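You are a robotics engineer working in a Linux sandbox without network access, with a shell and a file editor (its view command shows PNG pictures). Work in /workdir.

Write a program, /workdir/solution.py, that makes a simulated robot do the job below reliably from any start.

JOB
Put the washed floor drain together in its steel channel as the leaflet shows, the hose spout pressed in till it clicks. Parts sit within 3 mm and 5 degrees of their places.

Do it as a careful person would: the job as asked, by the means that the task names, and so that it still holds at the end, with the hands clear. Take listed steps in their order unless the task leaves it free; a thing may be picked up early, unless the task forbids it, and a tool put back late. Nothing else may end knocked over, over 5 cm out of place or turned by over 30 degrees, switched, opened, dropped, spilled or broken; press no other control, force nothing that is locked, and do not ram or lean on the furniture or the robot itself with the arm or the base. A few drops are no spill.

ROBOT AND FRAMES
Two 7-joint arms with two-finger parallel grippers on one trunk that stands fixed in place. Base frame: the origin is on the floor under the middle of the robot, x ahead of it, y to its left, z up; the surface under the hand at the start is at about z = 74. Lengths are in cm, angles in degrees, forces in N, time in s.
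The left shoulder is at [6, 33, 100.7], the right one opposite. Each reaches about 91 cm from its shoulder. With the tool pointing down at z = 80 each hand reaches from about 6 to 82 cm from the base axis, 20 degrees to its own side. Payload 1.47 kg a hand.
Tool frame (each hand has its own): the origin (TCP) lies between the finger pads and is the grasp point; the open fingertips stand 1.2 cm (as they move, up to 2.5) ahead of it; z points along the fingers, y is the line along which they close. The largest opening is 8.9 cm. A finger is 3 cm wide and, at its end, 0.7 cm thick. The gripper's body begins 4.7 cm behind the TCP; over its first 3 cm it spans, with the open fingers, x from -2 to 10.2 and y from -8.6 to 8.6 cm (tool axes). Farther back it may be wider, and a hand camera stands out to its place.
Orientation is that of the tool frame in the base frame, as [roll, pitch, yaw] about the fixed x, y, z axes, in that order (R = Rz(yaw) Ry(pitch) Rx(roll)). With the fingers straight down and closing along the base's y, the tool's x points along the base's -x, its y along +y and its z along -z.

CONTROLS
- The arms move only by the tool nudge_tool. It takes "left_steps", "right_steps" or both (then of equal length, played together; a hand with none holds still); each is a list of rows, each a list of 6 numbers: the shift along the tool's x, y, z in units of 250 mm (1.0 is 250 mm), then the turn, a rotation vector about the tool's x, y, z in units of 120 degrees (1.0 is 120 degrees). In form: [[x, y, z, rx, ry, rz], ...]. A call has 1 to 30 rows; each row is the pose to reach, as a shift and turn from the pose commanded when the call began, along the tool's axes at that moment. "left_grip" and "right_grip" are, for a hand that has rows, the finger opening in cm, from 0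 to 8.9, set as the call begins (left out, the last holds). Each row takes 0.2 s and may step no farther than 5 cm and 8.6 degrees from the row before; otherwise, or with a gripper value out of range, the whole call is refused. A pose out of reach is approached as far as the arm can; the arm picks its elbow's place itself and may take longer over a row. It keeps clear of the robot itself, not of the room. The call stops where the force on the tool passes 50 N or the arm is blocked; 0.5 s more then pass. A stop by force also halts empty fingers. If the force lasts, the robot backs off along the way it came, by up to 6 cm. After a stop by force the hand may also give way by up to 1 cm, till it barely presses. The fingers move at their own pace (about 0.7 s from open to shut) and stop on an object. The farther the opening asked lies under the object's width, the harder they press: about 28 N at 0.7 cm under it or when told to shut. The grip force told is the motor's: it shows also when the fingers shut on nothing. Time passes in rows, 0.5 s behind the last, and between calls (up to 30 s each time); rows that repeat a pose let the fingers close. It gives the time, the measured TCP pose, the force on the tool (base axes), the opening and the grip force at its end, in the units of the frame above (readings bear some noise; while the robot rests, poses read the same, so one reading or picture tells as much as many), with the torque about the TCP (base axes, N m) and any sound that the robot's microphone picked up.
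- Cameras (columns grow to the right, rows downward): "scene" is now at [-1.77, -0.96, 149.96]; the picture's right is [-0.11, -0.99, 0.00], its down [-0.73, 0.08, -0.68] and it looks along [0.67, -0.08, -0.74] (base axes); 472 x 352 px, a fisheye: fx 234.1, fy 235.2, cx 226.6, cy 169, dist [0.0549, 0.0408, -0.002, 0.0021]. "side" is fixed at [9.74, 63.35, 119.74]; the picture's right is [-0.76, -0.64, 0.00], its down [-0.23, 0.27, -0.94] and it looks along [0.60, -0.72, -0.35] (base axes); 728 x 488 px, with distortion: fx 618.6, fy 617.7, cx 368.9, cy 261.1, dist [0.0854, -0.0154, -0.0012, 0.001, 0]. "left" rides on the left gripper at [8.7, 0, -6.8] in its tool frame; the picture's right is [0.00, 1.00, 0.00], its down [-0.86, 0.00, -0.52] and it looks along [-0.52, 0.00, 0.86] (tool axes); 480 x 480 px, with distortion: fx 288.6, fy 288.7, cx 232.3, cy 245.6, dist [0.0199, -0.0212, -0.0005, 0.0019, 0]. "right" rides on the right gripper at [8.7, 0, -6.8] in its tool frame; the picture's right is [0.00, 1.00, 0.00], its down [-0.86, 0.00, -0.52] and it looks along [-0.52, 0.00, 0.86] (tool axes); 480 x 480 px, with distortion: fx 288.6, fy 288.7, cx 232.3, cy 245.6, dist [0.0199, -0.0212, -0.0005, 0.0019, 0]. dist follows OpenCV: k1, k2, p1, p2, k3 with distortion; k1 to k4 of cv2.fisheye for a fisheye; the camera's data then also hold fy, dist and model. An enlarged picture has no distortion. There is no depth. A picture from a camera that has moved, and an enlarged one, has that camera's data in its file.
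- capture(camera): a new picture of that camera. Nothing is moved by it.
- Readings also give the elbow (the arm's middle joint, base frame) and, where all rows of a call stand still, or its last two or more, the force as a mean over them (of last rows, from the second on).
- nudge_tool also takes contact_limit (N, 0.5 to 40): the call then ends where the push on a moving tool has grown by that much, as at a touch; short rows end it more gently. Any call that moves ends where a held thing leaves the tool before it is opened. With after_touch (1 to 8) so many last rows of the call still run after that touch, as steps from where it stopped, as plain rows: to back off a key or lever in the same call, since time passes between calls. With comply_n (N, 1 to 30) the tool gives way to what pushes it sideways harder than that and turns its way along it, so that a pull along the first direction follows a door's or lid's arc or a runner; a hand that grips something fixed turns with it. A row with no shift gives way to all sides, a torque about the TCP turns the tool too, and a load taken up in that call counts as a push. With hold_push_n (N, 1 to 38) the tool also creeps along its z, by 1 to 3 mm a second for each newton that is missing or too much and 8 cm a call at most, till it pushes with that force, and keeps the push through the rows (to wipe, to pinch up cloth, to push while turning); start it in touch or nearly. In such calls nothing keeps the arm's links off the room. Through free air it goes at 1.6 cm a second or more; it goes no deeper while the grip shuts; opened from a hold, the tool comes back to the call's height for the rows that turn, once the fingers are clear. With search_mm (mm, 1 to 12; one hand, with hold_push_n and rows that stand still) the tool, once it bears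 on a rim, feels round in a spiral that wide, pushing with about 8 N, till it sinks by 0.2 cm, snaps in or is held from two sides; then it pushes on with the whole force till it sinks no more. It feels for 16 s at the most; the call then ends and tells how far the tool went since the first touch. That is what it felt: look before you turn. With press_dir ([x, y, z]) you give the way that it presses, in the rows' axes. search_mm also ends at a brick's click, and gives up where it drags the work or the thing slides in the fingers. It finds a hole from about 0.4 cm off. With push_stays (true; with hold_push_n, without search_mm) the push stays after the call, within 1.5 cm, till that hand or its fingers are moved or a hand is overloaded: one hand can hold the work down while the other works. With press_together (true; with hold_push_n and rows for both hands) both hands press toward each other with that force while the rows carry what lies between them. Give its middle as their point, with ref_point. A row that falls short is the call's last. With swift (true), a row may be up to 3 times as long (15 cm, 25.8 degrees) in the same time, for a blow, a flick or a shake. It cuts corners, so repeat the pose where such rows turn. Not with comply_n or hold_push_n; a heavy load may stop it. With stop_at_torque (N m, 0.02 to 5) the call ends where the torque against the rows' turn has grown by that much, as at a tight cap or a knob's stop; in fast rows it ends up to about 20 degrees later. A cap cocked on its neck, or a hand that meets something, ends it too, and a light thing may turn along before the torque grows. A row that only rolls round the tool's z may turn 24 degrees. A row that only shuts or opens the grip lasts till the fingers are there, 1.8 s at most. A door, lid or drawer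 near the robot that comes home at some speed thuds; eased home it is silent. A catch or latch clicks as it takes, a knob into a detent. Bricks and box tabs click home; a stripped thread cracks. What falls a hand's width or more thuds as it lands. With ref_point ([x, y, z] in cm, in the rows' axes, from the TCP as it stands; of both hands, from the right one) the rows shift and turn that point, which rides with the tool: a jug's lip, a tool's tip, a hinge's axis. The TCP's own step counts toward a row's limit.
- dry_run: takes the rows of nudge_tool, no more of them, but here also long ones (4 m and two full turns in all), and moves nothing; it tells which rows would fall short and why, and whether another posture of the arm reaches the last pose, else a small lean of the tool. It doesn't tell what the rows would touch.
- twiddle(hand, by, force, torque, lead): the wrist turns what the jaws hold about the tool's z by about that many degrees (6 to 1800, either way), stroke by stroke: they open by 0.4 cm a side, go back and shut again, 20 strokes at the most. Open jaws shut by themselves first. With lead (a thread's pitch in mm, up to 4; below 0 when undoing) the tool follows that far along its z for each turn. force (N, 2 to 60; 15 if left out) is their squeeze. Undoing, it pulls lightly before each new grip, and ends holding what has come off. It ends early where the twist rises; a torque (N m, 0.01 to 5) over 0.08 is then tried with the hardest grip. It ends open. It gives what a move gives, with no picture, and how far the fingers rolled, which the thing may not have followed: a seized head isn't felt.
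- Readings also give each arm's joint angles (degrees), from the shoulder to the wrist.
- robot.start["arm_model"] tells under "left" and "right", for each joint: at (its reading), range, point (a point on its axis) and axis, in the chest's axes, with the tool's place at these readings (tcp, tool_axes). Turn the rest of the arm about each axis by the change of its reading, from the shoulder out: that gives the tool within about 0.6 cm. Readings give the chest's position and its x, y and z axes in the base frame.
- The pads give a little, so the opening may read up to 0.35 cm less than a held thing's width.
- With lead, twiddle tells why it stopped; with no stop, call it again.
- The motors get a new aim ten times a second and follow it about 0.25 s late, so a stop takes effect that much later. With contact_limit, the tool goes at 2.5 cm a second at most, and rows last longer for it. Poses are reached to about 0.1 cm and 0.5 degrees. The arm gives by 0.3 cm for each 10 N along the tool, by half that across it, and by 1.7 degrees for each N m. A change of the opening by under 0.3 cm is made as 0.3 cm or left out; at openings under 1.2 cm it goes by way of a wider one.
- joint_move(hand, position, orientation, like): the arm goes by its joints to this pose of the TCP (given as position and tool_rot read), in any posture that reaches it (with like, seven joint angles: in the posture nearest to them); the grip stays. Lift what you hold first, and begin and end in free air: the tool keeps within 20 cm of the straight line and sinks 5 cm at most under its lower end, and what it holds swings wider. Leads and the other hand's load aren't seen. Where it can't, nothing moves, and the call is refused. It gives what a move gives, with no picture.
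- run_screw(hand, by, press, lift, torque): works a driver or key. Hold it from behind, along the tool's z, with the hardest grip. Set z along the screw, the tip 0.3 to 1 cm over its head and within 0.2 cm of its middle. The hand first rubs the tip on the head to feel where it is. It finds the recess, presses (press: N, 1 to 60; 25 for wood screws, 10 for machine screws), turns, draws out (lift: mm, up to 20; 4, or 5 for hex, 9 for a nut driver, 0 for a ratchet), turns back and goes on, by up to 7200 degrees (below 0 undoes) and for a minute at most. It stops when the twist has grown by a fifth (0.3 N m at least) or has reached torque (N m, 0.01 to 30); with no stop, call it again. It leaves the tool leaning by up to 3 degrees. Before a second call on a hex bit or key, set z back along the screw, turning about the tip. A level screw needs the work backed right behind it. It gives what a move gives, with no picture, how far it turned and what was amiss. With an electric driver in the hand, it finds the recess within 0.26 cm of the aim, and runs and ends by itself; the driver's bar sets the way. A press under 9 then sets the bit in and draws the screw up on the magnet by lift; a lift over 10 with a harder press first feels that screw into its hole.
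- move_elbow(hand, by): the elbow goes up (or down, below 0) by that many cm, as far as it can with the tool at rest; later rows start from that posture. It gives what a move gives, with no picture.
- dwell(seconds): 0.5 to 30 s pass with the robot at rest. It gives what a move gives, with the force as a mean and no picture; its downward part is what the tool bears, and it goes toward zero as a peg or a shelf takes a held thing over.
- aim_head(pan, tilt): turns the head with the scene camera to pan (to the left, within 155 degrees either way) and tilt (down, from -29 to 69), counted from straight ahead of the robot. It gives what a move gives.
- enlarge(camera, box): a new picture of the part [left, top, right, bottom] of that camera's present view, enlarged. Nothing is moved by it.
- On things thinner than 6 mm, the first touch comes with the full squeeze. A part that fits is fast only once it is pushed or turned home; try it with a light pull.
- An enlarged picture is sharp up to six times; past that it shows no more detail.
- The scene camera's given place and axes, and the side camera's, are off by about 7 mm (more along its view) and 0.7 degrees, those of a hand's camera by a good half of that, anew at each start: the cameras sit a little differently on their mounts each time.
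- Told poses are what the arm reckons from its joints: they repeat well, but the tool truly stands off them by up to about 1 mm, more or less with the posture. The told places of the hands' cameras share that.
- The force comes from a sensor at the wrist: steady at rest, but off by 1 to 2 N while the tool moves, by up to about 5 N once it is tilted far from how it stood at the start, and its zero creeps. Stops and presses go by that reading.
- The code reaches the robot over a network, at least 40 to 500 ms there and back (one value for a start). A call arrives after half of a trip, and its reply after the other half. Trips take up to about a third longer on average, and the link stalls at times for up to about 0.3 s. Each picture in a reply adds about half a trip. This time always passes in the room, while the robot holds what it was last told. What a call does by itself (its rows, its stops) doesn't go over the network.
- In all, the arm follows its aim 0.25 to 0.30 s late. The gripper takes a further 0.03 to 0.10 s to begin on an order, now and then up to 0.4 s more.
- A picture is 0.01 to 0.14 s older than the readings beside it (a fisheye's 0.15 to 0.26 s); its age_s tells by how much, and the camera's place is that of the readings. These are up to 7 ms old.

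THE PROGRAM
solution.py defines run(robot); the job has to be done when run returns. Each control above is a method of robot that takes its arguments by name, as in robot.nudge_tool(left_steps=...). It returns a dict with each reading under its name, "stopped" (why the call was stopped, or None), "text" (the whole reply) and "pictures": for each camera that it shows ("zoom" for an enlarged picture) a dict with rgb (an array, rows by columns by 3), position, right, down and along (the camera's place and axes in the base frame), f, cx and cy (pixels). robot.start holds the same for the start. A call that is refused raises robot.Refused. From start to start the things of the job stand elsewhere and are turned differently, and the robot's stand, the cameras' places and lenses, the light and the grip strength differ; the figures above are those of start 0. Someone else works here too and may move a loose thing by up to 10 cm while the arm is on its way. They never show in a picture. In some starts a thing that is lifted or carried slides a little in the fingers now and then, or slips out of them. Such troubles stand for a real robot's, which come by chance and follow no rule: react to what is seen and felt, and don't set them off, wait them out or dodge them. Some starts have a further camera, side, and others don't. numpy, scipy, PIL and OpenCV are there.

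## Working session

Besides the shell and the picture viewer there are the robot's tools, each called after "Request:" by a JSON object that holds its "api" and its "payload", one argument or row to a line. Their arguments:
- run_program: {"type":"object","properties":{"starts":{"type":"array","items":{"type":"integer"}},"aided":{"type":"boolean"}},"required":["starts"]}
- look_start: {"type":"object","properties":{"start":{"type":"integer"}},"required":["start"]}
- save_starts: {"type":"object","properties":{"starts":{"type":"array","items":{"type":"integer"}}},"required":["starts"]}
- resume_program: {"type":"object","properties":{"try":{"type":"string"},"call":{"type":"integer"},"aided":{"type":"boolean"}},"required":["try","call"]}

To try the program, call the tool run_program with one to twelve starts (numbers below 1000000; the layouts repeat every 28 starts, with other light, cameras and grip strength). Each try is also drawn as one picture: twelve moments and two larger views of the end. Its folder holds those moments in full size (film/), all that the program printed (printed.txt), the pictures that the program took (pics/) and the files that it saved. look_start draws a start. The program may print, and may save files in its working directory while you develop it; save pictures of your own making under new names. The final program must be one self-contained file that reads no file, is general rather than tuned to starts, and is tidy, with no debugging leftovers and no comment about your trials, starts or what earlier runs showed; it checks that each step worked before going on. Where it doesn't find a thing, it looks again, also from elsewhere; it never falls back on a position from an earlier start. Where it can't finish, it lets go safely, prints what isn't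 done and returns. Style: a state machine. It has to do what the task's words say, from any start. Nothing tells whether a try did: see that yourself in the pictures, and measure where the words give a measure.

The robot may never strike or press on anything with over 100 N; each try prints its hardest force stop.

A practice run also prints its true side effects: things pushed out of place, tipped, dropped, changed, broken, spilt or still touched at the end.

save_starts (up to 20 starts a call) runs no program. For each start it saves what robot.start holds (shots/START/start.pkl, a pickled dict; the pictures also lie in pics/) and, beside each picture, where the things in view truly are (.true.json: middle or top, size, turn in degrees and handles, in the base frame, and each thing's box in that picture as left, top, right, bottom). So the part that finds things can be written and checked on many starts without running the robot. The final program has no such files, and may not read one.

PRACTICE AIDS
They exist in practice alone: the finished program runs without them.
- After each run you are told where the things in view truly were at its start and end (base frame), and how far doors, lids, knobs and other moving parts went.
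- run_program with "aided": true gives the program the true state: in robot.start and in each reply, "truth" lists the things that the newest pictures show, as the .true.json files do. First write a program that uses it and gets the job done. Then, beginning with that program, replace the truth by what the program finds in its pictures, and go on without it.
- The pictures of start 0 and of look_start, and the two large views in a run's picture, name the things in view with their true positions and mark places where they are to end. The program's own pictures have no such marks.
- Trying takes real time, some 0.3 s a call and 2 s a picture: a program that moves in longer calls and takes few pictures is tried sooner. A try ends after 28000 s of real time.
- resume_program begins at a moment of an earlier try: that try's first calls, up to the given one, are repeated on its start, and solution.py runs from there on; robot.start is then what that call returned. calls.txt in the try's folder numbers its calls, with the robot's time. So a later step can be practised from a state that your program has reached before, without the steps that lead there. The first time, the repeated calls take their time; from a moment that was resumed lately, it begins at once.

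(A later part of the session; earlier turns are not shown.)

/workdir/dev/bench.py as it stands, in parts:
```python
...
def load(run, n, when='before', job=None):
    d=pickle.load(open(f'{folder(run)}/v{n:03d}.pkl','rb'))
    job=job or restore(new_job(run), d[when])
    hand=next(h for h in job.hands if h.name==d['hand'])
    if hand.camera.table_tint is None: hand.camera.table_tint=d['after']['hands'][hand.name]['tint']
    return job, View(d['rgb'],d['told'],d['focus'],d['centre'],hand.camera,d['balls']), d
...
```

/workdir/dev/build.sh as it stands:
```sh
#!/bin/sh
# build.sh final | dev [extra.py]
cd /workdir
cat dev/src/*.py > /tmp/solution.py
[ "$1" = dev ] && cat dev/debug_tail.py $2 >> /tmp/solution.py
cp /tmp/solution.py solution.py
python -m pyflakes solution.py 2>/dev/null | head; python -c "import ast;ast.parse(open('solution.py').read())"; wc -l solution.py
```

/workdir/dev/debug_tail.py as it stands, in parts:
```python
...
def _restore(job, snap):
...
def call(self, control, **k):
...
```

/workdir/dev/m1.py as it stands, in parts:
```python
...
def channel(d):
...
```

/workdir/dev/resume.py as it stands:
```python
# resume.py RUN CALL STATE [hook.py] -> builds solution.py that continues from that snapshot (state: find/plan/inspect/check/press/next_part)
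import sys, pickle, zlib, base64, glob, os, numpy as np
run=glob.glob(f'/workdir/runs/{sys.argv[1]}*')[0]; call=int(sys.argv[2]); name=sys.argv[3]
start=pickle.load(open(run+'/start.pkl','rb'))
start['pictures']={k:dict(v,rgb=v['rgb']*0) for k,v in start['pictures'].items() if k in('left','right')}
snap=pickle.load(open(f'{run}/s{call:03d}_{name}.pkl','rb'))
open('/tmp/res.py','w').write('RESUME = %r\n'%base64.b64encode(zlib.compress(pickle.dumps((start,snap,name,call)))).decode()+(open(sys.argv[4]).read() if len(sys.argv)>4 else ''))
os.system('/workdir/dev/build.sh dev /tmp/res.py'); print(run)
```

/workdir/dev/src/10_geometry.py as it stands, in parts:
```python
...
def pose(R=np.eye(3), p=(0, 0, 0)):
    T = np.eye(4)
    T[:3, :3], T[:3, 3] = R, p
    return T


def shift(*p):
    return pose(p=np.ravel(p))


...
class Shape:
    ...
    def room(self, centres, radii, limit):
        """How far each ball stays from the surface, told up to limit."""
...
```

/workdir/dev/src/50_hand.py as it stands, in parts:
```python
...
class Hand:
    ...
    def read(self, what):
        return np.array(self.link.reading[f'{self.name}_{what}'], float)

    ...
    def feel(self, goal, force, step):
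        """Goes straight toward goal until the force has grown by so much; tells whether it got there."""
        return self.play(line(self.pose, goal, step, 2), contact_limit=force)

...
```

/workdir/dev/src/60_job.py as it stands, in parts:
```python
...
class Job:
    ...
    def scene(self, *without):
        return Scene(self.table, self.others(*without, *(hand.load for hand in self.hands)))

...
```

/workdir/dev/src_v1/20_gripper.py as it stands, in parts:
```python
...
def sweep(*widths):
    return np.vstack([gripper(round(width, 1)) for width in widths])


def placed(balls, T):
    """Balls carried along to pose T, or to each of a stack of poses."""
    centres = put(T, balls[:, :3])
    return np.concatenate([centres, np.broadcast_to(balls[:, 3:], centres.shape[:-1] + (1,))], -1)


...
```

```bash
cd /workdir && awk '/^NEXT_PART grate/{f=1} f' runs/018_start4/log.txt | cut -c1-210 | head -150
```

```text
NEXT_PART grate real 748 call 373
FIND hose spout real 748 call 373
  c374 nudge r n9 t782 [ 60.07 -30.63  91.43] F [ 0.4  0.1 -0.3] w 4.83 0.1 q [ 17  15 -21 109  24  56  88] 
    v116 0.11 0.13 0.49 0.13 J0.92 J1.15 J2.13 J0.95  | hannel e[-0.13  0.24 -0.19] tilt 0/0 |  spout e[ 0.03 -0.04 -0.08] tilt 104/103
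  c376 nudge r n12 t787 [ 59.47 -29.58  90.99] F [ 0.5  0.  -0.5] w 4.83 0.0 q [ 13  21 -13  98   9  68  28] 
  c377 nudge r n11 t791 [ 59.46 -30.94  91.24] F [ 0.  -0.2 -0.4] w 4.83 0.0 q [ 11  26  -8  89  -3  78 -26] 
    v117 0.45 0.09 0.10 0.10 J1.97 J0.93 J0.59 J0.79  | hannel e[-0.13  0.24 -0.19] tilt 0/0 |  spout e[ 0.02  0.05 -0.22] tilt 104/103
PLAN hose spout real 760 call 378
  -> PICK right cost 4.79 grip [ 0.85  0.   -0.75] lean 105 w 2.9
PICK hose spout real 778 call 378
  c379 nudge r n9 t806 [ 60.14 -32.03  90.42] F [0.4 0.  0. ] w 4.83 0.1 q [ 15  22 -16  98   4  66  25] 
  c380 nudge r n8 t809 [ 60.28 -32.9   90.11] F [ 0.2 -0.1 -0.4] w 4.83 0.1 q [ 18  19 -21 105   9  58  61] 
    v118 0.56  | hannel e[-0.13  0.24 -0.19] tilt 0/0 |  spout e[ 0.02  0.05 -0.22] tilt 104/103
  c382 nudge r n20 L6 t814 [ 60.4  -32.97  80.25] F [0.5 0.  0. ] w 4.83 0.0 q [ 16  28 -18 110  13  45  59] 
    v119 0.55  | hannel e[-0.13  0.24 -0.19] tilt 0/0 |  spout e[ 0.04  0.11 -0.22] tilt 104/103
  c384 nudge r n10 L6 t816 [ 60.36 -32.84  77.31] F [ 0.7  0.  -0.4] w 4.83 0.2 q [ 16  31 -17 110  15  41  58] 
    v120 0.60  | hannel e[-0.13  0.24 -0.19] tilt 0/0 |  spout e[ 0.02  0.08 -0.21] tilt 104/103
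  c386 nudge r n4 t818 [ 60.36 -32.84  77.34] F [ 0.6 -0.1  0.3] w 4.05 28.0 q [ 16  31 -17 110  15  41  59] 
  TROUBLE the fingers closed to 4.0 cm on the hose spout
RECOVER hose spout real 793 call 386
  c387 nudge r n4 t820 [ 60.36 -32.84  77.34] F [ 0.8  0.  -0.1] w 4.83 0.0 q [ 16  31 -17 110  15  41  59] 
  c388 nudge r n7 t822 [ 60.22 -32.87  88.2 ] F [ 0.5  0.2 -0.4] w 4.83 0.1 q [ 18  20 -20 107  10  55  62] 
  c389 nudge r n11 t827 [ 57.38 -12.53 103.33] F [ 0.6  0.1 -0.3] w 4.83 0.1 q [29 15 -8 87  2 78 50] 
    v121 0.59 0.59 J1.69 J1.69 0.60  | hannel e[-0.15  0.18 -0.  ] tilt 0/0 |  spout e[-0.08  0.08 -0.21] tilt 104/103
  c391 nudge r n11 t832 [ 53.98  -5.93 103.32] F [ 0.4 -0.1 -0.2] w 4.83 0.2 q [ 28  14   2  88   0  78 -10] 
  c392 nudge r n10 t835 [ 50.87  -1.33 103.5 ] F [ 0.6  0.1 -0.2] w 4.83 0.0 q [ 28  14   9  88  -2  78 -53] 
    v122 0.56 0.56 J1.76 J1.76 0.56 0.57  | hannel e[-0.2   0.19 -0.04] tilt 0/0 |  spout e[-0.08  0.08 -0.21] tilt 104/103
FIND hose spout real 807 call 393
  c394 nudge r n7 t838 [ 58.11 -17.56  96.35] F [0.3 0.3 0.2] w 4.83 0.0 q [ 22  21  -5  89  -1  78 -38] 
  c395 nudge r n7 t840 [ 59.48 -30.79  91.2 ] F [ 0.5  0.1 -0.2] w 4.83 0.0 q [ 15  27 -12  89  -1  78 -26] 
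    v123 J1.82 J0.66 0.52 0.52 0.18 0.52 0.13 0.52 J1.80 J1.81 J0.90 J1.81 J0.88 J1.81  | hannel e[-0.2   0.19 -0.04] tilt 0/0 |  spout e[-0.04  0.07 -0.08] tilt 104/103
  c397 nudge r n12 t847 [ 59.51 -30.3   90.9 ] F [ 0.3 -0.1 -0.1] w 4.83 0.1 q [ 18  20 -20 101  15  66  36] 
  c398 nudge r n11 t850 [ 59.57 -30.85  91.39] F [0.3 0.  0. ] w 4.83 0.0 q [ 21  15 -26 110  26  56  86] 
    v124 0.08 0.08 J1.98 J0.90 J0.73 J0.35 0.51 0.51 0.51 0.51 J1.99 J2.00 J1.99 J1.99  | hannel e[-0.2   0.19 -0.04] tilt 0/0 |  spout e[-0.06  0.04 -0.22] tilt 104/103
PLAN hose spout real 823 call 399
  -> PICK right cost 5.33 grip [-0.85  0.   -0.75] lean 105 w 2.9
PICK hose spout real 833 call 399
  c400 nudge r n13 t865 [ 59.59 -31.62  90.47] F [0.3 0.1 0. ] w 4.83 0.0 q [ 16  16 -20 108  18  57  14] 
  c401 nudge r n13 t868 [ 59.85 -32.17  90.21] F [ 0.2  0.  -0.4] w 4.83 0.1 q [  9  17 -10 106   9  57 -58] 
  c402 nudge r n12 t871 [ 60.38 -32.92  90.08] F [0.5 0.  0. ] w 4.83 0.1 q [   2   18   -3  105    3   57 -114] 
    v125 0.52  | hannel e[-0.2   0.19 -0.04] tilt 0/0 |  spout e[-0.11  0.01 -0.21] tilt 104/103
  c404 nudge r n20 L6 t876 [ 60.29 -32.97  80.29] F [0.5 0.  0.1] w 4.83 0.1 q [   4   27   -5  110    4   44 -115] 
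    v126 0.58  | hannel e[-0.2   0.19 -0.04] tilt 0/0 |  spout e[-0.07  0.01 -0.21] tilt 104/103
  c406 nudge r n11 L6 t879 [ 60.32 -32.94  77.27] F [ 0.1 -0.1  0. ] w 4.83 0.0 q [   4   30   -4  110    5   40 -116] 
    v127 0.63  | hannel e[-0.2   0.19 -0.04] tilt 0/0 |  spout e[-0.07  0.   -0.21] tilt 104/103
  c408 nudge r n4 t881 [ 60.35 -32.92  77.3 ] F [ 0.6 -0.1 -0.4] w 2.81 28.0 q [   4   30   -4  110    5   40 -116] 
  c409 nudge r n6 L12 t883 [ 60.37 -32.97  79.31] F [ 0.4  0.1 -0.5] w 2.81 27.5 q [   4   28   -4  110    5   43 -115] 
  c410 nudge r n7 t885 [ 60.34 -33.04  90.17] F [ 0.2  0.3 -0.5] w 2.81 27.4 q [   3   18   -4  105    3   58 -114] 
INSPECT hose spout real 853 call 410
  -> HAND_OVER right cost 4.63 grip [0.18 0.68 3.77] lean 0 w 4.2
    v128 0.64  | hannel e[-0.2   0.19 -0.04] tilt 0/0 |  spout e[-0.01  0.12 -0.09] tilt 103/103
HAND_OVER hose spout real 856 call 411
  c412 nudge r n10 t890 [ 55.47 -18.08  91.81] F [ 0.6 -0.4 -0.7] w 2.81 27.8 q [   1   26    4   93   27   83 -105] 
  c413 nudge r n10 t893 [50.88 -3.57 97.8 ] F [ 0.2 -0.2 -0.6] w 2.81 27.0 q [  0  39  13  83  52 102 -96] 
  c414 nudge l n10 t896 [ 48.21  26.12 108.31] F [0.7 0.8 1.1] w 6.0 0.0 q [-15 -18   7 122  35  72  -4] 
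  c415 nudge l n9 t898 [ 50.36   4.83 105.99] F [0.5 1.2 1.6] w 6.0 0.0 q [ -3   0  19 112  48  67  22] 
    v129 0.62  | hannel e[-0.2   0.19 -0.04] tilt 0/0 |  spout e[-0.05  0.13 -0.11] tilt 45/45
    v130   | hannel e[-0.2   0.19 -0.04] tilt 0/0 |  spout e[-0.05  0.13 -0.11] tilt 45/45
  c418 nudge l n14 L5 t904 [ 50.17   1.92 102.98] F [1.  1.  1.2] w 6.0 0.1 q [ -1   3  21 114  50  61  21] 
    v131 0.65  | hannel e[-0.2   0.19 -0.04] tilt 0/0 |  spout e[-0.09  0.13 -0.12] tilt 45/45
    v132   | hannel e[-0.2   0.19 -0.04] tilt 0/0 |  spout e[-0.09  0.13 -0.12] tilt 45/45
  c421 nudge l n10 L5 t908 [ 49.91  -0.17 100.87] F [1.  1.2 1.7] w 6.0 0.0 q [  1   5  23 115  51  56  20] 
  c422 nudge l n4 t910 [ 49.92  -0.16 100.9 ] F [1.3 1.2 2.2] w 4.21 24.5 q [  1   5  23 115  51  56  20] 
  c423 nudge r n4 t912 [50.88 -3.57 97.75] F [ 0.1 -0.3 -0.4] w 4.71 0.1 q [  0  39  13  83  52 102 -96] 
  c424 nudge r n5 t914 [55.21 -8.64 99.88] F [ 0.3 -0.1 -0.4] w 4.71 0.0 q [ -4  46  12  68  50 111 -92] 
  c425 nudge r n10 t917 [ 48.43 -34.29 107.36] F [ 0.5  0.1 -0.2] w 4.71 0.0 q [-13  -2  -5 105  29  92 -67] 
  c426 nudge r n10 t920 [ 30.02 -49.95 107.98] F [ 0.5 -0.1  0. ] w 4.71 0.1 q [-31 -47  -8 140   3  75 -37] 
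INSPECT hose spout real 890 call 426
  -> SEAT left cost 0.35 grip [0.14 0.69 3.75] lean 0 w 4.2
    v133 0.66  | hannel e[-0.2   0.19 -0.04] tilt 0/0 |  spout e[-0.1   0.17 -0.05] tilt 45/45
SEAT hose spout real 891 call 427
  c428 nudge l n13 t924 [50.48 -8.96 91.49] F [-0.3  1.   0.1] w 4.21 25.4 q [ 28  31  19  86 -10  65  54] 
    v134 0.63 0.63  | hannel e[-0.18  0.19  0.02] tilt 0/0 |  spout e[-0.1   0.14 -0.13] tilt 0/1
    v135   | hannel e[-0.18  0.19  0.02] tilt 0/0 |  spout e[-0.1   0.14 -0.13] tilt 0/1
  c431 nudge l n3 L5 t927 [50.49 -8.96 90.4 ] F [-0.1  0.6  0.7] w 4.21 24.7 q [ 29  32  19  86 -11  64  55] 
    v136 0.64  | hannel e[-0.18  0.19  0.02] tilt 0/0 |  spout e[-0.08  0.17 -0.06] tilt 0/0
  c433 nudge l n11 L4.5 t931 [50.53 -8.88 88.84] F [0.4 0.7 0.7] w 4.21 24.7 q [ 29  33  19  87 -11  62  54] 
  c434 nudge l n4 t933 [50.51 -8.9  88.83] F [0.  0.7 0.6] w 4.99 0.0 q [ 29  33  19  87 -11  62  54] 
  c435 nudge l n3 t934 [50.46 -8.94 91.88] F [-0.2  1.1  0.7] w 4.99 0.1 q [ 29  31  19  84 -10  66  54] 
    v137 0.63 0.15  | hannel e[-0.18  0.19  0.02] tilt 0/0 |  spout e[-0.04  0.24  0.08] tilt 0/0
CHECK hose spout real 907 call 436
  c437 nudge l n5 t937 [ 44.05  -8.66 101.71] F [0.3 0.6 0.9] w 4.99 0.0 q [ 33  10  20 100 -17  62  60] 
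    v138   | hannel e[-0.18  0.19  0.02] tilt 0/0 |  spout e[-0.04  0.24  0.08] tilt 0/0
  c439 nudge l n13 t941 [ 49.38  -1.94 101.83] F [-0.1  0.7  0.7] w 4.99 0.0 q [ 15   7  22 105   8  58 -42] 
    v139 0.72 0.51  | hannel e[-0.2   0.22  0.03] tilt 0/0 |  spout e[-0.09  0.19 -0.2 ] tilt 0/0
PRESS hose spout real 916 call 440
  c441 nudge l n8 t945 [51.18 -8.84 96.77] F [-0.2  0.9  0.3] w 3.29 0.1 q [31 30 16 77 -8 74  7] 
    v140 0.70  | hannel e[-0.15  0.2   0.04] tilt 0/0 |  spout e[-0.09  0.19 -0.2 ] tilt 0/0
  c443 nudge l n17 L5 t950 [51.19 -8.86 90.1 ] F [-0.3  1.   0.7] w 3.29 0.1 q [31 32 15 85 -9 64  8] 
  c444 nudge l n16 L24 t953 [51.25 -8.9  89.33] F [0.3 0.7 0.3] w 3.68 0.1 q [31 33 15 85 -9 63  8] row 15 (left hand): TOUCH; the commanded pose now lies on the row's line, as far along as 
  c445 nudge l n2 t954 [51.09 -8.74 90.05] F [-0.4  1.3  0.6] w 3.24 0.0 q [31 32 15 84 -9 65  8] 
  c446 nudge l n2 t955 [51.29 -8.91 90.1 ] F [-0.3  1.2  0.6] w 3.24 0.0 q [31 33 16 84 -9 65  8] 
  c447 nudge l n19 L33 t960 [51.31 -8.95 89.35] F [-1.4  3.   4.8] w 3.13 6.3 q [31 33 15 85 -9 63  8] row 19 (left hand): TOUCH; the commanded pose now lies on the row's line, as far along as  heard: snap
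  c448 nudge l n2 t961 [51.16 -8.76 89.64] F [-0.1  1.  -2.9] w 3.08 4.6 q [31 33 15 84 -9 64  8] 
  c449 nudge l n5 t962 [51.15 -8.76 96.78] F [-0.3  1.2 -3.1] w 3.08 4.6 q [32 30 16 77 -8 74  8] 
CHECK hose spout real 944 call 449
  c450 nudge l n4 t965 [ 45.03  -5.29 101.63] F [-0.2  0.6 -2.4] w 3.08 4.3 q [ 30   3  16 110  -6  53  19] 
    v141   | hannel e[-0.15  0.2   0.04] tilt 0/0 |  spout e[  5.65  -3.1  -12.33] tilt 0/9
  c452 nudge l n7 t970 [ 49.99  -6.55 101.6 ] F [-0.1  0.7 -2.6] w 3.08 4.2 q [32 18 12 88 -4 68 58] 
  c453 nudge l n7 t972 [ 52.6   -7.39 100.57] F [-0.8  1.3 -3.3] w 3.08 4.8 q [36 30  7 71 -3 80 88] 
  TROUBLE the channel is not where it was
    v142 0.11  | hannel e[-0.15  0.2   0.04] tilt 0/0 |  spout e[ -1.45  -1.4  -11.13] tilt 0/6
RECOVER hose spout real 956 call 454
  c455 nudge l n4 t975 [ 54.45  -2.44 103.59] F [-0.4  0.9 -2.4] w 3.08 4.1 q [34 26  3 71 -2 83 97] 
    v143 0.22 0.23 0.19 J0.99 J0.98 J0.47 0.22  | hannel e[-0.15  0.2   0.04] tilt 0/0 |  spout e[ -3.25  -6.4  -14.13] tilt 0/6
  c457 nudge l n10 t980 [ 52.43  -7.33 103.51] F [-0.8  0.8 -3.3] w 3.08 4.6 q [32 30 14 65 -7 86 40] 
  c458 nudge l n10 t982 [ 49.7  -11.88 103.78] F [-0.2  1.  -2.8] w 3.08 4.5 q [ 32  35  24  60 -13  88 -16] 
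  c459 nudge l n9 t985 [ 47.16 -15.51 103.49] F [-0.7  1.3 -2.8] w 3.08 4.2 q [ 33  40  32  54 -19  91 -62] 
    v144 0.24 0.23 0.19 J0.80 J0.69 J0.37 0.24  | hannel e[-0.15  0.2   0.04] tilt 0/0 |  spout e[  4.15   6.9  -14.03] tilt 0/4
  c461 nudge l n7 t989 [ 41.61 -13.56 102.86] F [-0.2  0.5 -2.5] w 3.08 4.6 q [ 25  21  39  86 -24  74 -94] 
  c462 nudge l n7 t991 [ 38.78  -5.85 100.96] F [-0.3  0.6 -2.3] w 3.08 4.4 q [  11   -4   41  117   -8   54 -138] 
    v145 0.17 0.19 0.06 J0.85 J0.90 J0.10 0.19  | hannel e[-0.15  0.2   0.04] tilt 0/0 |  spout e[ 11.95  -2.7  -11.53] tilt 0/7
  c464 nudge l n13 t997 [ 46.08  -8.64 104.21] F [-0.4  0.4 -2.7] w 3.08 4.0 q [ 12  10  37  99  -7  59 -64] 
  c465 nudge l n13 t1000 [ 52.24 -10.31 104.82] F [ 0.3  1.1 -2. ] w 3.08 4.3 q [ 22  21  26  84 -10  63   4] 
  TROUBLE the channel does not show
    v146 0.18 0.18 0.14 J0.94 J0.77 J0.39 0.18  | hannel e[-0.15  0.2   0.04] tilt 0/0 |  spout e[ -1.45   2.   -15.33] tilt 0/7
RECOVER hose spout real 996 call 466
  c467 nudge l n7 t1004 [ 50.35 -13.07 103.72] F [-0.1  0.9 -2.3] w 3.08 4.5 q [ 26  33  32  66 -16  80 -34] 
  c468 nudge l n7 t1006 [ 47.11 -15.42 103.65] F [ 0.1  1.1 -2.7] w 3.08 4.5 q [ 31  40  35  54 -21  91 -61] 
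    v147 0.24 0.21 0.18 J0.84 J0.75 J0.43 0.24  | hannel e[-0.15  0.2   0.04] tilt 0/0 |  spout e[  4.15   6.8  -14.13] tilt 0/6
  c470 nudge l n10 t1012 [ 49.37 -11.9  102.8 ] F [-0.4  0.9 -2.7] w 3.08 4.7 q [ 31  36  27  60 -17  89  -5] 
  c471 nudge l n10 t1014 [ 51.98  -7.3  102.84] F [ 0.  1. -3.] w 3.08 3.9 q [31 31 16 66 -9 86 51] 
  c472 nudge l n10 t1017 [ 54.43  -2.51 103.62] F [-0.1  0.8 -2.9] w 3.08 4.0 q [32 26  7 71 -3 83 98] 
    v148 0.22 0.23 0.18 J1.02 J1.02 J0.43 0.24  | hannel e[-0.15  0.2   0.04] tilt 0/0 |  spout e[ -3.25  -6.3  -14.03] tilt 0/4
  c474 nudge l n8 t1022 [ 35.7   -5.19 113.01] F [-0.3  0.  -2.5] w 3.08 4.4 q [ 46  -7  17 104 -24  76  86] 
  c475 nudge l n7 t1024 [ 24.43  -1.83 115.53] F [-0.6  0.  -1.9] w 3.08 4.4 q [ 56 -37  19 132 -30  62  68] 
  c476 move_ l n0 t1025 [ 24.43  -1.85 115.53] F [-0.6  0.1 -2. ] w 3.08 4.0 q [ 65 -35  12 131 -35  64  72] 
    v149 0.13 0.23 J0.67 J0.66 0.13  | hannel e[-0.15  0.2   0.04] tilt 0/0 |  spout e[ 25.25  -6.5  -26.53] tilt 0/20
  c478 nudge l n12 t1030 [ 34.24  -0.41 103.06] F [-0.1  0.5 -2.2] w 3.08 3.8 q [ 57 -21  -7 133  -2  51  96] 
  c479 nudge l n12 t1033 [46.47  7.05 97.19] F [0.5 0.5 1.5] w 3.29 0.1 q [ 48 -10 -22 134  30  39 110] row 12 (left hand): the held thing left the tool; the commanded pose is now the measured o
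  c480 nudge l n2 t1034 [46.47  7.03 97.09] F [-0.2  0.6  1. ] w 3.29 0.0 q [ 48 -10 -22 134  30  39 110] 
  TROUBLE the channel does not show
    v150 0.17 0.23 0.35 J0.89 J0.82 J1.07 0.36  | hannel e[-0.15  0.2   0.04] tilt 0/0 |  spout e[  6.25 -18.7    9.97] tilt 0/0
RECOVER hose spout real 1044 call 481
  c482 nudge l n11 t1039 [35.12 -1.94 97.91] F [-0.4  1.   0.8] w 3.29 0.1 q [ 55 -10  -2 128  -9  52 103] 
  c483 nudge l n11 t1042 [ 29.02  -9.   106.08] F [-0.5 -0.1  0.7] w 3.31 0.0 q [ 62 -10  16 122 -47  65  98] 
    v151 0.21 0.31 0.34 J0.88 J1.14 J1.16 0.35  | hannel e[-0.15  0.2   0.04] tilt 0/0 |  spout e[  6.25 -18.7    9.97] tilt 0/0
  c485 nudge l n8 t1046 [ 41.74  -5.86 104.45] F [-0.4  0.4  0.6] w 3.29 0.1 q [ 51   6   6  99 -22  73 105] 
  c486 nudge l n8 t1049 [ 52.71  -1.79 103.46] F [-0.4  1.3  0.1] w 3.31 0.1 q [ 41  22  -6  78   2  81 110] 
    v152 0.27 0.17 0.32 J1.08 J0.65 J0.96 0.28  | hannel e[-0.15  0.2   0.04] tilt 0/0 |  spout e[  6.25 -18.7    9.97] tilt 0/0
  c488 nudge l n11 t1054 [ 51.19  -7.11 103.69] F [-0.3  1.   0. ] w 3.29 0.1 q [38 27  6 69 -3 84 47] 
  c489 nudge l n11 t1056 [ 48.99 -12.1  103.69] F [-0.3  1.2  0.7] w 3.29 0.0 q [ 36  33  18  62 -10  87 -17] 
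  c490 nudge l n10 t1059 [ 47.13 -15.5  103.57] F [0.1 1.4 0.3] w 3.31 0.0 q [ 36  38  26  54 -16  90 -63] 
    v153 0.08 0.30 0.30 J0.55 J1.13 J0.95 0.30  | hannel e[-0.15  0.2   0.04] tilt 0/0 |  spout e[  6.25 -18.7    9.97] tilt 0/0
  c492 nudge l n7 t1063 [ 49.42 -13.85 103.84] F [-0.2  0.6 -0.1] w 3.31 0.0 q [ 34  28  19  72 -11  74 -24] 
  c493 nudge l n7 t1065 [ 52.18 -10.37 104.82] F [-0.1  0.5  0.8] w 3.31 0.1 q [31 20 15 83 -5 63  1] 
  TROUBLE the channel does not show
    v154 0.18 0.29 J0.92 J1.18 0.31  | hannel e[-0.15  0.2   0.04] tilt 0/0 |  spout e[  6.25 -18.7    9.97] tilt 0/0
RECOVER hose spout real 1067 call 494
  c495 nudge l n7 t1069 [ 50.09 -13.43 104.05] F [0.1 0.7 0.2] w 3.31 0.1 q [ 32  31  21  66 -10  78 -36] 
```

```bash
cd /workdir && sed -n 183,245p runs/018_start1/log.txt | cut -c1-250; grep -n "^166 \|^165 \|^167 " runs/018_start1/calls.txt | cut -c1-400
```

```text
  c153 nudge l n10 L6 t347 [75.16 20.19 80.  ] F [-0.3 -0.2 -0.6] w 6.97 0.1 q [12 51 -3 71  2 50 -1] 
    v45 0.54  | hannel e[-0.08 -0.08  0.08] tilt 0/0 | p tube e[0.05 0.02 0.07] tilt 0/0
  c155 nudge l n2 t348 [75.14 20.09 80.02] F [-0.1 -0.1 -0.5] w 6.97 0.0 q [12 51 -3 71  3 50  0] 
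  c156 nudge l n4 t350 [75.14 20.09 80.02] F [-0.3 -0.3 -0.3] w 5.15 23.9 q [12 51 -3 71  3 50  0] 
  c157 nudge l n6 L12 t352 [75.17 20.14 82.1 ] F [-0.3 -0.2 -0.7] w 5.15 24.5 q [12 50 -3 70  3 52  0] 
  c158 nudge l n7 t354 [75.21 20.12 92.76] F [-0.2 -0.2 -0.9] w 5.15 24.4 q [12 44 -3 61  2 66  0] 
INSPECT dip tube real 358 call 158
  -> SEAT left cost 0.37 grip [0.16 0.06 6.09] lean 9 w 5.2
    v46 0.58  | hannel e[-0.08 -0.08  0.08] tilt 0/0 | p tube e[-0.07 -0.06  0.01] tilt 0/0
SEAT dip tube real 359 call 159
  c160 nudge l n10 t358 [63.41  5.7  93.48] F [ 0.  -0.2 -0.6] w 5.15 24.3 q [28 28 -2 86 -2 58 21] 
  c161 nudge l n9 t360 [51.01 -1.65 92.87] F [-0.1 -0.2 -0.7] w 5.08 23.4 q [ 39  16   1 105  -6  52  39] 
    v47 0.51 0.60  | hannel e[-0.03 -0.06  0.06] tilt 0/0 | p tube e[ 0.01 -0.05 -0.06] tilt 1/1
    v48   | hannel e[-0.03 -0.06  0.06] tilt 0/0 | p tube e[ 0.01 -0.05  0.04] tilt 1/1
  c164 nudge l n14 L5 t365 [51.27 -1.66 87.43] F [ 0.  -0.4 -0.6] w 5.08 23.4 q [ 38  21   1 108  -6  46  39] 
    v49 0.64  | hannel e[-0.03 -0.06  0.06] tilt 0/0 | p tube e[-0.02 -0.06  0.  ] tilt 0/0
  c166 nudge l n29 L4.5 t373 [51.23 -1.69 83.31] F [-0.2 -0.2 -0.1] w 5.08 23.4 q [ 38  24   1 109  -7  41  40] row 29 (left hand): the force on the tool passed its limit at 106 N (the readings are from
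  c167 nudge l n4 t374 [51.23 -1.69 83.31] F [-0.3 -0.2 -0.5] w 6.0 0.0 q [ 38  24   1 109  -7  41  40] 
  c168 nudge l n3 t376 [51.21 -1.72 86.35] F [-0.4 -0.2 -0.7] w 6.0 0.0 q [ 38  22   1 108  -6  45  39] 
    v50 0.62 0.14  | hannel e[-0.03 -0.06  0.06] tilt 0/0 | p tube e[-0.06  0.02  0.48] tilt 0/0
  c170 nudge l n5 t377 [51.22 -1.74 93.19] F [-0.2 -0.3 -0.9] w 6.0 0.1 q [ 38  17   1 103  -6  55  38] 
CHECK dip tube real 383 call 170
  c171 nudge l n7 t381 [53.03 -0.64 93.27] F [-0.4 -0.4 -0.5] w 6.0 0.1 q [38 22 -3 94  1 64 65] 
    v51   | hannel e[-0.03 -0.06  0.06] tilt 0/0 | p tube e[-0.06  0.02  0.48] tilt 0/0
  c173 nudge l n8 t384 [52.64 -2.24 93.21] F [-0.2 -0.4 -0.5] w 6.0 0.1 q [33 24  5 91 -2 65 19] 
  c174 nudge l n8 t386 [52.34 -3.48 93.26] F [-0.1 -0.4 -0.4] w 6.0 0.0 q [ 29  25  12  90  -5  66 -18] 
    v52 0.57 0.56  | hannel e[-0.09 -0.08  0.07] tilt 0/0 | p tube e[-0.11 -0.03 -0.01] tilt 0/0
NEXT_PART dip tube real 391 call 175
FIND hair basket real 391 call 175
  c176 nudge l n9 t390 [64.67  1.98 90.43] F [-0.4 -0.6 -0.5] w 6.0 0.1 q [ 24  36  12  81 -27  58 -66] 
  c177 nudge l n8 t393 [71.49  5.17 89.32] F [-0.3 -0.5 -0.4] w 6.0 0.1 q [ 22  42  11  76 -42  54 -98] 
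    v53 0.58 0.18 0.29 0.29 J2.47 J1.61 J1.99 J1.98  | hannel e[-0.09 -0.08  0.07] tilt 0/0 | basket e[-0.07 -0.01 -0.02] tilt 0/0
  c179 nudge l n10 t397 [68.52 17.55 89.43] F [-0.1  0.  -0.9] w 6.0 0.0 q [ -5  36  21  83  -1  58 -98] 
  c180 nudge l n9 t399 [69.74 25.24 93.48] F [-0.5  0.2 -1.1] w 6.0 0.0 q [-29  34  29  91  35  55 -99] 
  c181 move_ l n0 t401 [69.76 25.16 93.49] F [-0.5  0.1 -1. ] w 6.0 0.0 q [ -11   31    7   90   48   61 -105] 
    v54 0.56 0.20 0.37 0.16 J2.46 J1.99 J2.08 J1.12  | hannel e[-0.09 -0.08  0.07] tilt 0/0 | basket e[-0.07 -0.01 -0.03] tilt 0/0
PLAN hair basket real 402 call 182
  -> PICK left cost 0.95 grip [-0.45  0.    3.04] lean 15 w 5.4
PICK hair basket real 404 call 182
  c183 nudge l n7 t405 [71.99 16.14 89.66] F [-0.2 -0.1 -0.5] w 7.2 0.0 q [ 13  39  -6  77  26  57 -42] 
  c184 nudge l n7 t407 [74.14  7.25 89.84] F [-0.3 -0.1 -0.7] w 7.2 0.1 q [ 33  47 -19  66  13  54   4] 
    v55 0.60  | hannel e[-0.09 -0.08  0.07] tilt 0/0 | basket e[-0.04 -0.03 -0.03] tilt 0/0
  c186 nudge l n20 L6 t412 [74.08  7.18 80.05] F [-0.5  0.2 -0.2] w 7.2 0.0 q [ 33  54 -18  71  17  43   3] 
    v56 0.59  | hannel e[-0.09 -0.08  0.07] tilt 0/0 | basket e[-0.06 -0.04 -0.03] tilt 0/0
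  c188 nudge l n11 L6 t415 [74.09  7.11 76.97] F [-0.3  0.1 -0.3] w 7.2 0.1 q [ 33  57 -18  70  17  40   2] 
    v57 0.55  | hannel e[-0.09 -0.08  0.07] tilt 0/0 | basket e[ 0.   -0.02 -0.03] tilt 0/0
  c190 nudge l n2 t416 [74.22  7.18 76.98] F [-0.5  0.  -0.6] w 7.2 0.1 q [ 33  57 -17  70  17  40   3] 
  c191 nudge l n4 t418 [74.22  7.18 76.99] F [-0.3 -0.1 -0.5] w 5.36 24.2 q [ 33  57 -17  70  17  40   3] 
  c192 nudge l n6 L12 t420 [74.2   7.16 79.08] F [-0.4 -0.1 -0.8] w 5.36 24.1 q [ 33  55 -18  70  16  42   3] 
  c193 nudge l n7 t421 [74.2   7.28 85.78] F [-0.2  0.3 -0.8] w 4.39 0.0 q [ 33  50 -19  69  15  49   4] row 4 (left hand): the held thing left the tool; the commanded pose is now the measured on
  TROUBLE the hair basket has slipped out of the fingers
RECOVER hair basket real 416 call 193
  c194 nudge l n3 t422 [74.19  7.32 88.59] F [-0.4  0.1 -0.8] w 4.39 0.0 q [ 33  48 -19  67  14  53   4] 
  c195 nudge l n9 t426 [ 57.92   1.72 103.57] F [-0.3 -0.1 -0.7] w 4.39 0.0 q [ 48  29 -25  68  12  85  54] 
    v58 0.21 0.21 0.42 J1.24 J1.03 J1.82 0.43  | hannel e[-0.05 -0.01  0.01] tilt 0/0
  c197 nudge l n11 t432 [ 53.95  -4.12 102.94] F [-0.1  0.  -0.7] w 4.39 0.1 q [ 47  28 -14  69   6  84  -6] 
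  c198 nudge l n11 t434 [ 49.66  -9.11 103.44] F [-0.1  0.  -0.8] w 4.39 0.0 q [ 45  28  -1  69   1  84 -61] 
    v59 0.30 0.25 0.47 J1.18 J0.94 J1.87 0.47 0.48  | hannel e[-0.06 -0.05 -0.01] tilt 0/0
FIND hair basket real 429 call 199
SEARCH hair basket real 429 call 199
  c200 nudge l n8 t439 [63.64  8.56 95.42] F [-0.7  0.2 -1.4] w 4.39 0.1 q [ 14  30  -2  82  34  70 -92] 
  c201 nudge l n8 t441 [69.72 25.35 91.87] F [-0.5  0.4 -0.8] w 4.39 0.0 q [  -3   32   -4   90   54   64 -110] 
    v60 0.51 0.24 0.35 0.33 0.20 J2.37 J1.37 J2.16 J2.15 J0.56  | hannel e[-0.06 -0.05 -0.01] tilt 0/0 | basket e[-0.06 -0.01 -0.02] tilt 0/0
165:165 365.0 s enlarge
166:166 372.7 s nudge_tool
167:167 374.3 s nudge_tool
```

```bash
cd /workdir && for r in 018_start1 018_start2 018_start5 015_start0 015_start3; do echo == $r; awk '/^PRESS hose/{f=1} /^CHECK hose/{f=0} f' runs/$r/log.txt | grep -v "^    v" | cut -c1-125,215-260; done; for r in 018_start2 018_start5; do echo == $r;  grep -B12 -A1 "TROUBLE the fingers closed" runs/$r/log.txt | cut -c1-150; done
```

```text
== 018_start1
PRESS hose spout real 879 call 420
  c421 nudge l n8 t888 [51.32 -1.72 96.92] F [ 0.3  0.1 -0.5] w 3.24 0.1 q [29 20 10 92 -4 69  3] 
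  c423 nudge l n17 L5 t892 [51.26 -1.73 90.1 ] F [ 0.3  0.1 -0.5] w 3.24 0.0 q [29 23 10 98 -5 60  4] 
  c424 nudge l n2 t893 [51.25 -1.65 90.15] F [ 0.1  0.  -0.3] w 3.24 0.1 q [29 23 10 98 -4 59  4] 
  c425 nudge l n16 L24 t896 [51.36 -1.6  89.39] F [0.5 0.9 1.2] w 3.4 0.1 q [29 23 10 99 -5 58  4] row 15 (left hand): TOUCH;
  c426 nudge l n2 t898 [51.2  -1.79 90.04] F [ 0.4  0.  -0.6] w 3.31 0.1 q [29 23 10 98 -4 59  4] 
  c427 nudge l n5 t899 [51.23 -1.74 97.1 ] F [ 0.1  0.1 -0.5] w 3.31 0.1 q [29 20 10 91 -4 70  3] 
== 018_start2
PRESS hose spout real 1044 call 485
  c486 nudge l n8 t1089 [49.15 14.57 98.72] F [-1.   1.2 -0.5] w 3.28 0.0 q [ 11  -1  12 114   0  66  34] 
  c487 nudge l n8 t1092 [48.57 13.97 96.87] F [-1.7  1.3 -0.1] w 3.28 0.1 q [ 11  -1  13 117   0  63  -7] 
  c489 nudge l n17 L5 t1096 [48.62 13.91 90.18] F [-0.9  1.  -0.6] w 3.28 0.0 q [ 12   4  13 124  -1  52  -6] 
  c490 nudge l n16 L24 t1100 [48.74 13.86 89.36] F [-1.   1.2 -0.5] w 3.55 0.0 q [ 12   5  13 124  -2  51  -5] row 13 (left h
  c491 nudge l n2 t1101 [48.48 13.96 90.14] F [-1.1  1.  -0.7] w 3.23 0.0 q [ 12   4  13 124  -1  53  -6] 
  c492 nudge l n5 t1102 [48.49 13.93 97.13] F [-1.1  1.  -0.6] w 3.23 0.1 q [ 11  -1  13 117   0  64  -7] 
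== 018_start5
PRESS hose spout real 912 call 450
  c451 nudge l n12 t951 [49.49 11.18 96.97] F [-0.1  0.1  0.1] w 3.36 0.0 q [ 27   3   0 112   0  64   4] 
  c453 nudge l n18 L5 t956 [49.48 11.21 90.12] F [-0.1 -0.4  0.3] w 3.36 0.1 q [ 26   8   0 119   0  54   4] 
  c454 nudge l n15 L24 t959 [49.59 11.29 89.34] F [-0.4  0.3  2.9] w 3.43 0.1 q [ 26   8   0 120   0  51   4] row 14 (left ha
  c455 nudge l n2 t960 [49.42 11.2  90.08] F [ 0.3 -0.3  0. ] w 3.24 0.0 q [ 26   7   0 119   0  53   5] 
  c456 nudge l n5 t962 [49.42 11.22 97.04] F [ 0.2 -0.2 -0.2] w 3.29 0.1 q [ 26   3   1 113   0  64   5] 
PRESS hose spout real 935 call 460
  c461 nudge l n12 t975 [49.5  11.34 96.87] F [ 0.1 -0.1 -0.2] w 3.29 0.1 q [ 36   3 -10 113   1  64   4] 
  c463 nudge l n17 L5 t980 [49.56 11.23 90.09] F [ 0.2 -0.1  0.2] w 3.24 0.1 q [ 36   8  -9 119   2  54   4] 
  c464 nudge l n19 L33 t984 [49.66 11.1  89.41] F [-1.6  1.   5. ] w 2.88 0.2 q [ 35   8  -9 120   1  52   4] row 17 (left ha
  c465 nudge l n2 t985 [49.47 11.3  89.9 ] F [ 0.  -0.1  0. ] w 3.29 0.1 q [ 35   8  -9 120   1  53   3] 
  c466 nudge l n5 t987 [49.47 11.34 96.91] F [ 0.1 -0.3  0.2] w 3.29 0.0 q [ 35   3  -9 113   0  64   4] 
== 015_start0
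PRESS hose spout real 782 call 386
  c387 nudge l n3 t801 [52.93 -7.01 97.02] F [ 0.2 -0.4  0. ] w 3.28 0.1 q [33 30 11 76 -6 74  4] 
  c389 nudge l n18 L5 t806 [52.98 -7.   90.15] F [ 0.3 -0.3  0.2] w 3.28 0.0 q [32 32 10 84 -6 64  5] 
  c390 nudge l n15 L24 t809 [53.09 -7.08 89.34] F [1.1 0.1 1.6] w 3.44 0.1 q [32 33 10 84 -6 63  5] row 14 (left hand): TOUCH
  c391 nudge l n2 t810 [52.94 -7.08 90.07] F [ 0.1 -0.2  0.1] w 3.28 0.0 q [33 33 10 83 -6 65  5] 
  c392 nudge l n5 t812 [52.89 -7.04 97.13] F [ 0.4 -0.2  0. ] w 3.28 0.0 q [33 30 11 76 -6 75  5] 
== 015_start3
PRESS hose spout real 946 call 441
  c442 nudge l n3 t947 [53.88  5.32 96.88] F [-0.9 -0.5  1. ] w 3.28 0.0 q [22 16 10 97 -3 67 -5] 
  c444 nudge l n17 L5 t951 [53.83  5.27 90.1 ] F [-0.9 -0.8  0.8] w 3.28 0.1 q [ 22  19  10 103  -4  57  -4] 
  c445 nudge l n15 L24 t954 [53.88  5.22 89.36] F [-0.7 -0.8  3. ] w 3.48 1.2 q [ 22  20  10 104  -4  56  -4] row 13 (left ha
  c446 nudge l n2 t956 [53.73  5.38 90.02] F [-0.8 -0.7  0.5] w 3.28 0.2 q [ 22  19  10 104  -4  57  -4] 
  c447 nudge l n5 t957 [53.74  5.37 97.03] F [-0.6 -0.9  0.6] w 3.28 0.0 q [21 16 10 97 -3 68 -5] 
== 018_start2
    v127 0.09 0.08 J1.93 J0.90 J0.40 J0.53 0.55 0.55 0.55 0.55 J1.94 J1.94 J1.94 J1.94  | hannel e[-0.08  0.02  0.04] tilt 0/0 |  spout e[-0.05 -0.04 
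PLAN hose spout real 874 call 416
  -> PICK right cost 4.78 grip [ 0.85  0.   -0.75] lean 105 w 2.9
PICK hose spout real 890 call 416
  c417 nudge r n5 t931 [ 55.96 -20.82  90.23] F [ 0.8 -0.3 -0.1] w 4.83 0.0 q [ 19  13  -5 112   0  56 -61] 
    v128 0.61  | hannel e[-0.08  0.02  0.04] tilt 0/0 |  spout e[-0.06 -0.06 -0.07] tilt 104/103
  c419 nudge r n20 L6 t936 [ 55.88 -20.74  80.4 ] F [0.5 0.1 0.4] w 4.83 0.1 q [ 20  22  -7 117   2  42 -62] 
    v129 0.61  | hannel e[-0.08  0.02  0.04] tilt 0/0 |  spout e[-0.08 -0.03 -0.06] tilt 104/103
  c421 nudge r n10 L6 t939 [ 55.83 -20.7   77.41] F [0.8 0.1 0.4] w 4.83 0.1 q [ 20  26  -6 118   2  38 -63] 
    v130 0.64  | hannel e[-0.08  0.02  0.04] tilt 0/0 |  spout e[-0.08 -0.05 -0.06] tilt 104/103
  c423 nudge r n2 t941 [ 55.85 -20.81  77.42] F [0.6 0.3 0.4] w 4.83 0.1 q [ 20  25  -6 118   2  38 -62] 
  c424 nudge r n4 t942 [ 55.86 -20.81  77.43] F [0.8 0.1 0.4] w 3.52 28.2 q [ 20  25  -6 118   2  38 -62] 
  TROUBLE the fingers closed to 3.5 cm on the hose spout
RECOVER hose spout real 906 call 424
== 018_start5
    v110 0.53 0.09 0.10 0.08 J2.09 J0.86 J0.88 J0.53  | hannel e[ 0.01  0.05 -0.03] tilt 0/0 |  spout e[ 0.02  0.09 -0.07] tilt 104/104
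PLAN hose spout real 717 call 361
  -> PICK right cost 4.97 grip [ 0.93  0.   -1.14] lean 120 w 2.9
PICK hose spout real 727 call 361
  c362 nudge r n11 t767 [ 44.73 -33.11  90.39] F [ 0.2  0.1 -0.3] w 4.85 0.1 q [ 12   2 -11 124   0  71  -2] 
    v111 0.57  | hannel e[ 0.01  0.05 -0.03] tilt 0/0 |  spout e[-0.01  0.08 -0.07] tilt 104/104
  c364 nudge r n20 L6 t772 [ 44.66 -33.11  80.51] F [-0.1  0.1  0. ] w 4.85 0.2 q [ 15  12 -16 130   3  54  -5] 
    v112 0.59  | hannel e[ 0.01  0.05 -0.03] tilt 0/0 |  spout e[-0.06  0.06 -0.07] tilt 104/104
  c366 nudge r n10 L6 t775 [ 44.61 -33.05  77.64] F [-0.2 -0.1  0.2] w 4.85 0.0 q [ 15  16 -15 131   4  50  -5] 
    v113 0.54  | hannel e[ 0.01  0.05 -0.03] tilt 0/0 |  spout e[-0.11  0.07 -0.06] tilt 104/104
  c368 nudge r n2 t776 [ 44.5  -33.16  77.56] F [ 0.1 -0.1  0.1] w 4.85 0.2 q [ 15  16 -15 132   4  50  -5] 
  c369 nudge r n4 t778 [ 44.5  -33.16  77.56] F [-0.1 -0.2  0.1] w 1.92 0.1 q [ 15  16 -15 132   4  50  -5] 
  TROUBLE the fingers closed to 1.9 cm on the hose spout
RECOVER hose spout real 740 call 369
```

```bash
cd /workdir && grep -B14 -A2 "TROUBLE the hair basket" runs/018_start2/log.txt | cut -c1-170; cat > /tmp/hook.py <<'EOF'
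def HOOK(job, state):
    d = pickle.loads(zlib.decompress(base64.b64decode(AFTER)))
    _restore(job, d)
    hand, part, kind = job.hand, job.part, job.part.kind
    def tr():
        r = job.link.call('enlarge', camera=hand.name, box=[100, 150, 380, 430])
        print([(t['name'][-6:], t['centre'], t['tilt']) for t in r['truth'] if t['name'] in ('dip tube', 'odour trap', 'drain seal')])
    goal = job.channel.pose @ shift(0, 0, kind.entry - 0.15) @ part.seat @ hand.grip.pose
    balls = placed(sweep(hand.grip.width), goal)
    print('room at goal', job.scene(part).room(balls).min(), 'goal', goal[:3, 3], 'now', hand.pose[:3, 3])
    hand.feel(goal, 4.5, 0.15)
    print(job.link.reading['text'][:900])
    tr()
import base64, zlib
EOF
python - <<'EOF'
import pickle,zlib,base64
d=pickle.load(open('/workdir/runs/018_start1/v049.pkl','rb'))
open('/tmp/hook.py','a').write('AFTER = %r\n'%base64.b64encode(zlib.compress(pickle.dumps(d['after']))).decode())
s=open('/workdir/dev/resume.py').read()
s=s.replace("snap=pickle.load(open(f'{run}/s{call:03d}_{name}.pkl','rb'))","snap=pickle.load(open(sorted(f for f in glob.glob(f'{run}/s*_{name}.pkl') if int(os.path.basename(f)[1:4])<=call)[-1],'rb'))")
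open('/workdir/dev/resume.py','w').write(s)
EOF
python dev/resume.py 018_start1 165 seat /tmp/hook.py
```

```text
  c216 move_ l n0 t494 [71.85 23.96 91.38] F [-0.6  0.6  0.1] w 6.0 0.0 q [-10  46  30  64 -22  75 -42] 
    v62 0.54 0.21 0.36 0.13 J2.39 J2.01 J2.04 J1.06  | hannel e[-0.03 -0.06  0.06] tilt 0/0 | basket e[-0.04 -0.07 -0.1 ] tilt 0/0
PLAN hair basket real 465 call 217
  -> PICK left cost 0.47 grip [0.   0.   2.55] lean 0 w 5.4
PICK hair basket real 466 call 217
  c218 nudge l n10 t498 [69.4  28.03 89.32] F [-0.5  0.3 -0.3] w 7.2 0.1 q [-10  38  20  77 -14  67   6] 
    v63 0.60  | hannel e[-0.03 -0.06  0.06] tilt 0/0 | basket e[-0.05 -0.07 -0.1 ] tilt 0/0
  c220 nudge l n20 L6 t504 [69.45 28.09 79.47] F [-0.2  0.1  0.1] w 7.2 0.0 q [ -9  45  18  83 -15  54   7] 
    v64 0.60  | hannel e[-0.03 -0.06  0.06] tilt 0/0 | basket e[-0.06 -0.09 -0.1 ] tilt 0/0
  c222 nudge l n10 L6 t507 [69.36 28.06 76.47] F [-0.1  0.4  0. ] w 7.2 0.0 q [ -8  48  17  84 -16  51   8] 
    v65 0.58  | hannel e[-0.03 -0.06  0.06] tilt 0/0 | basket e[-0.08 -0.08 -0.1 ] tilt 0/0
  c224 nudge l n4 t509 [69.46 28.06 76.52] F [-0.3  0.4  0. ] w 5.41 25.8 q [ -8  48  17  83 -16  51   8] 
  c225 nudge l n6 L12 t511 [69.41 28.03 78.55] F [-0.1  0.3 -0.1] w 5.41 25.7 q [ -8  46  17  83 -16  53   7] 
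  c226 nudge l n7 t513 [69.44 28.   89.36] F [-0.4  0.5 -0.1] w 4.4 0.0 q [ -9  38  19  78 -13  66   5] row 7 (left hand): the held thing left the tool; the commanded pos
  TROUBLE the hair basket has slipped out of the fingers
RECOVER hair basket real 479 call 226
  c227 nudge l n11 t518 [ 54.58  10.14 103.53] F [-0.3  0.5 -0.3] w 4.4 0.1 q [ 0 13 29 91 -7 78  0] 
1974 solution.py
/workdir/runs/018_start1
```

Request:
{"api": "resume_program", "payload": {
  "try": "018_start1",
  "call": 165,
  "aided": true
}}

```text
start 1: the program ran to its end; ended at 372 s after 2 calls; force stops 0; side effects: fd cup is still touched; fd funnel is still touched; picture: runs/019_start1/film.png
truly, at the start (base frame, cm): drain channel middle [51.3, -1.6, 79.3], turned -37.0 degrees; drain seal middle [72.1, 32.5, 75.2], turned 116.0 degrees; odour trap middle [57.5, 29.3, 76.7], turned 149.0 degrees; dip tube middle [75.3, 20.1, 76.4], turned -83.0 degrees; hair basket middle [74.6, 7.1, 75.4], turned -91.0 degrees; hair comb middle [51.8, -40.6, 75.1], turned 136.0 degrees; hair comb middle [47.7, -19.8, 75.1], turned 103.0 degrees; drain grate middle [85.5, -40.4, 75.0], turned 118.0 degrees; hose spout middle [47.6, -31.5, 75.8], turned 9.0 degrees
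truly, at the end (base frame, cm): drain channel middle [51.3, -1.6, 79.3], turned -37.0 degrees; drain seal middle [51.3, -1.7, 78.9], turned 138.0 degrees; odour trap middle [51.3, -1.7, 78.3], turned 163.0 degrees; dip tube middle [51.2, -1.7, 79.9], turned -82.0 degrees; hair basket middle [74.6, 7.1, 75.4], turned -91.0 degrees; hair comb middle [51.8, -40.6, 75.1], turned 136.0 degrees; hair comb middle [47.7, -19.8, 75.1], turned 103.0 degrees; drain grate middle [85.5, -40.4, 75.0], turned 118.0 degrees; hose spout middle [47.6, -31.5, 75.8], turned 9.0 degrees; floor drain leaflet middle [93.5, 2.1, 87.3], turned -88.0 degrees
room at goal 0.12044276020204897 goal [51.25 -1.67 83.2 ] now [51.24 -1.68 87.46]
clock: 371.9
left_position: [51.29, -1.7, 83.3]
left_tool_rot: [179.9, -7.1, -3.9]
left_contact_force: [0.1, -0.5, -0.2]
left_moment: [0.02, -0.06, 0.01]
left_width: 5.08
left_grip_force: 23.0
left_joint angles: [38.0, 24.5, 0.6, 109.4, -6.5, 40.4, 39.3]
left_elbow: [19.29, 22.5, 125.2]
right_position: [29.97, -50.02, 107.95]
right_tool_rot: [-179.9, -15.1, 0.0]
right_contact_force: [0.5, 0.0, 0.4]
right_moment: [-0.02, 0.07, 0.02]
right_width: 8.88
right_grip_force: 0.0
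right_joint angles: [-41.3, -46.5, -1.4, 139.9, 9.5, 75.6, -43.9]
right_elbow: [-7.29, -21.49, 124.7]
left joints allow a turn about the tool's z of: [240.0, -180.0]
chest position: [-0.0, 0.01, 100.7]
chest axes: [[1.0, 0.0, 0.0], [0.0, 1.0, 0.0], [0.0, 0.0, 1.0]]
head pan, tilt: [-12.4, 58.3]
stopped in row 29 (left hand): the force on the tool changed by as much as was asked; the commanded pose now lies on the row's l
[('n seal', [51.3, -1.7, 78.9], 0), ('r trap', [51.3, -1.7, 78.3], 0), ('p tube', [51.2, -1.7, 79.9], 3)]
real 205 s, calls 167, pictures 0
```

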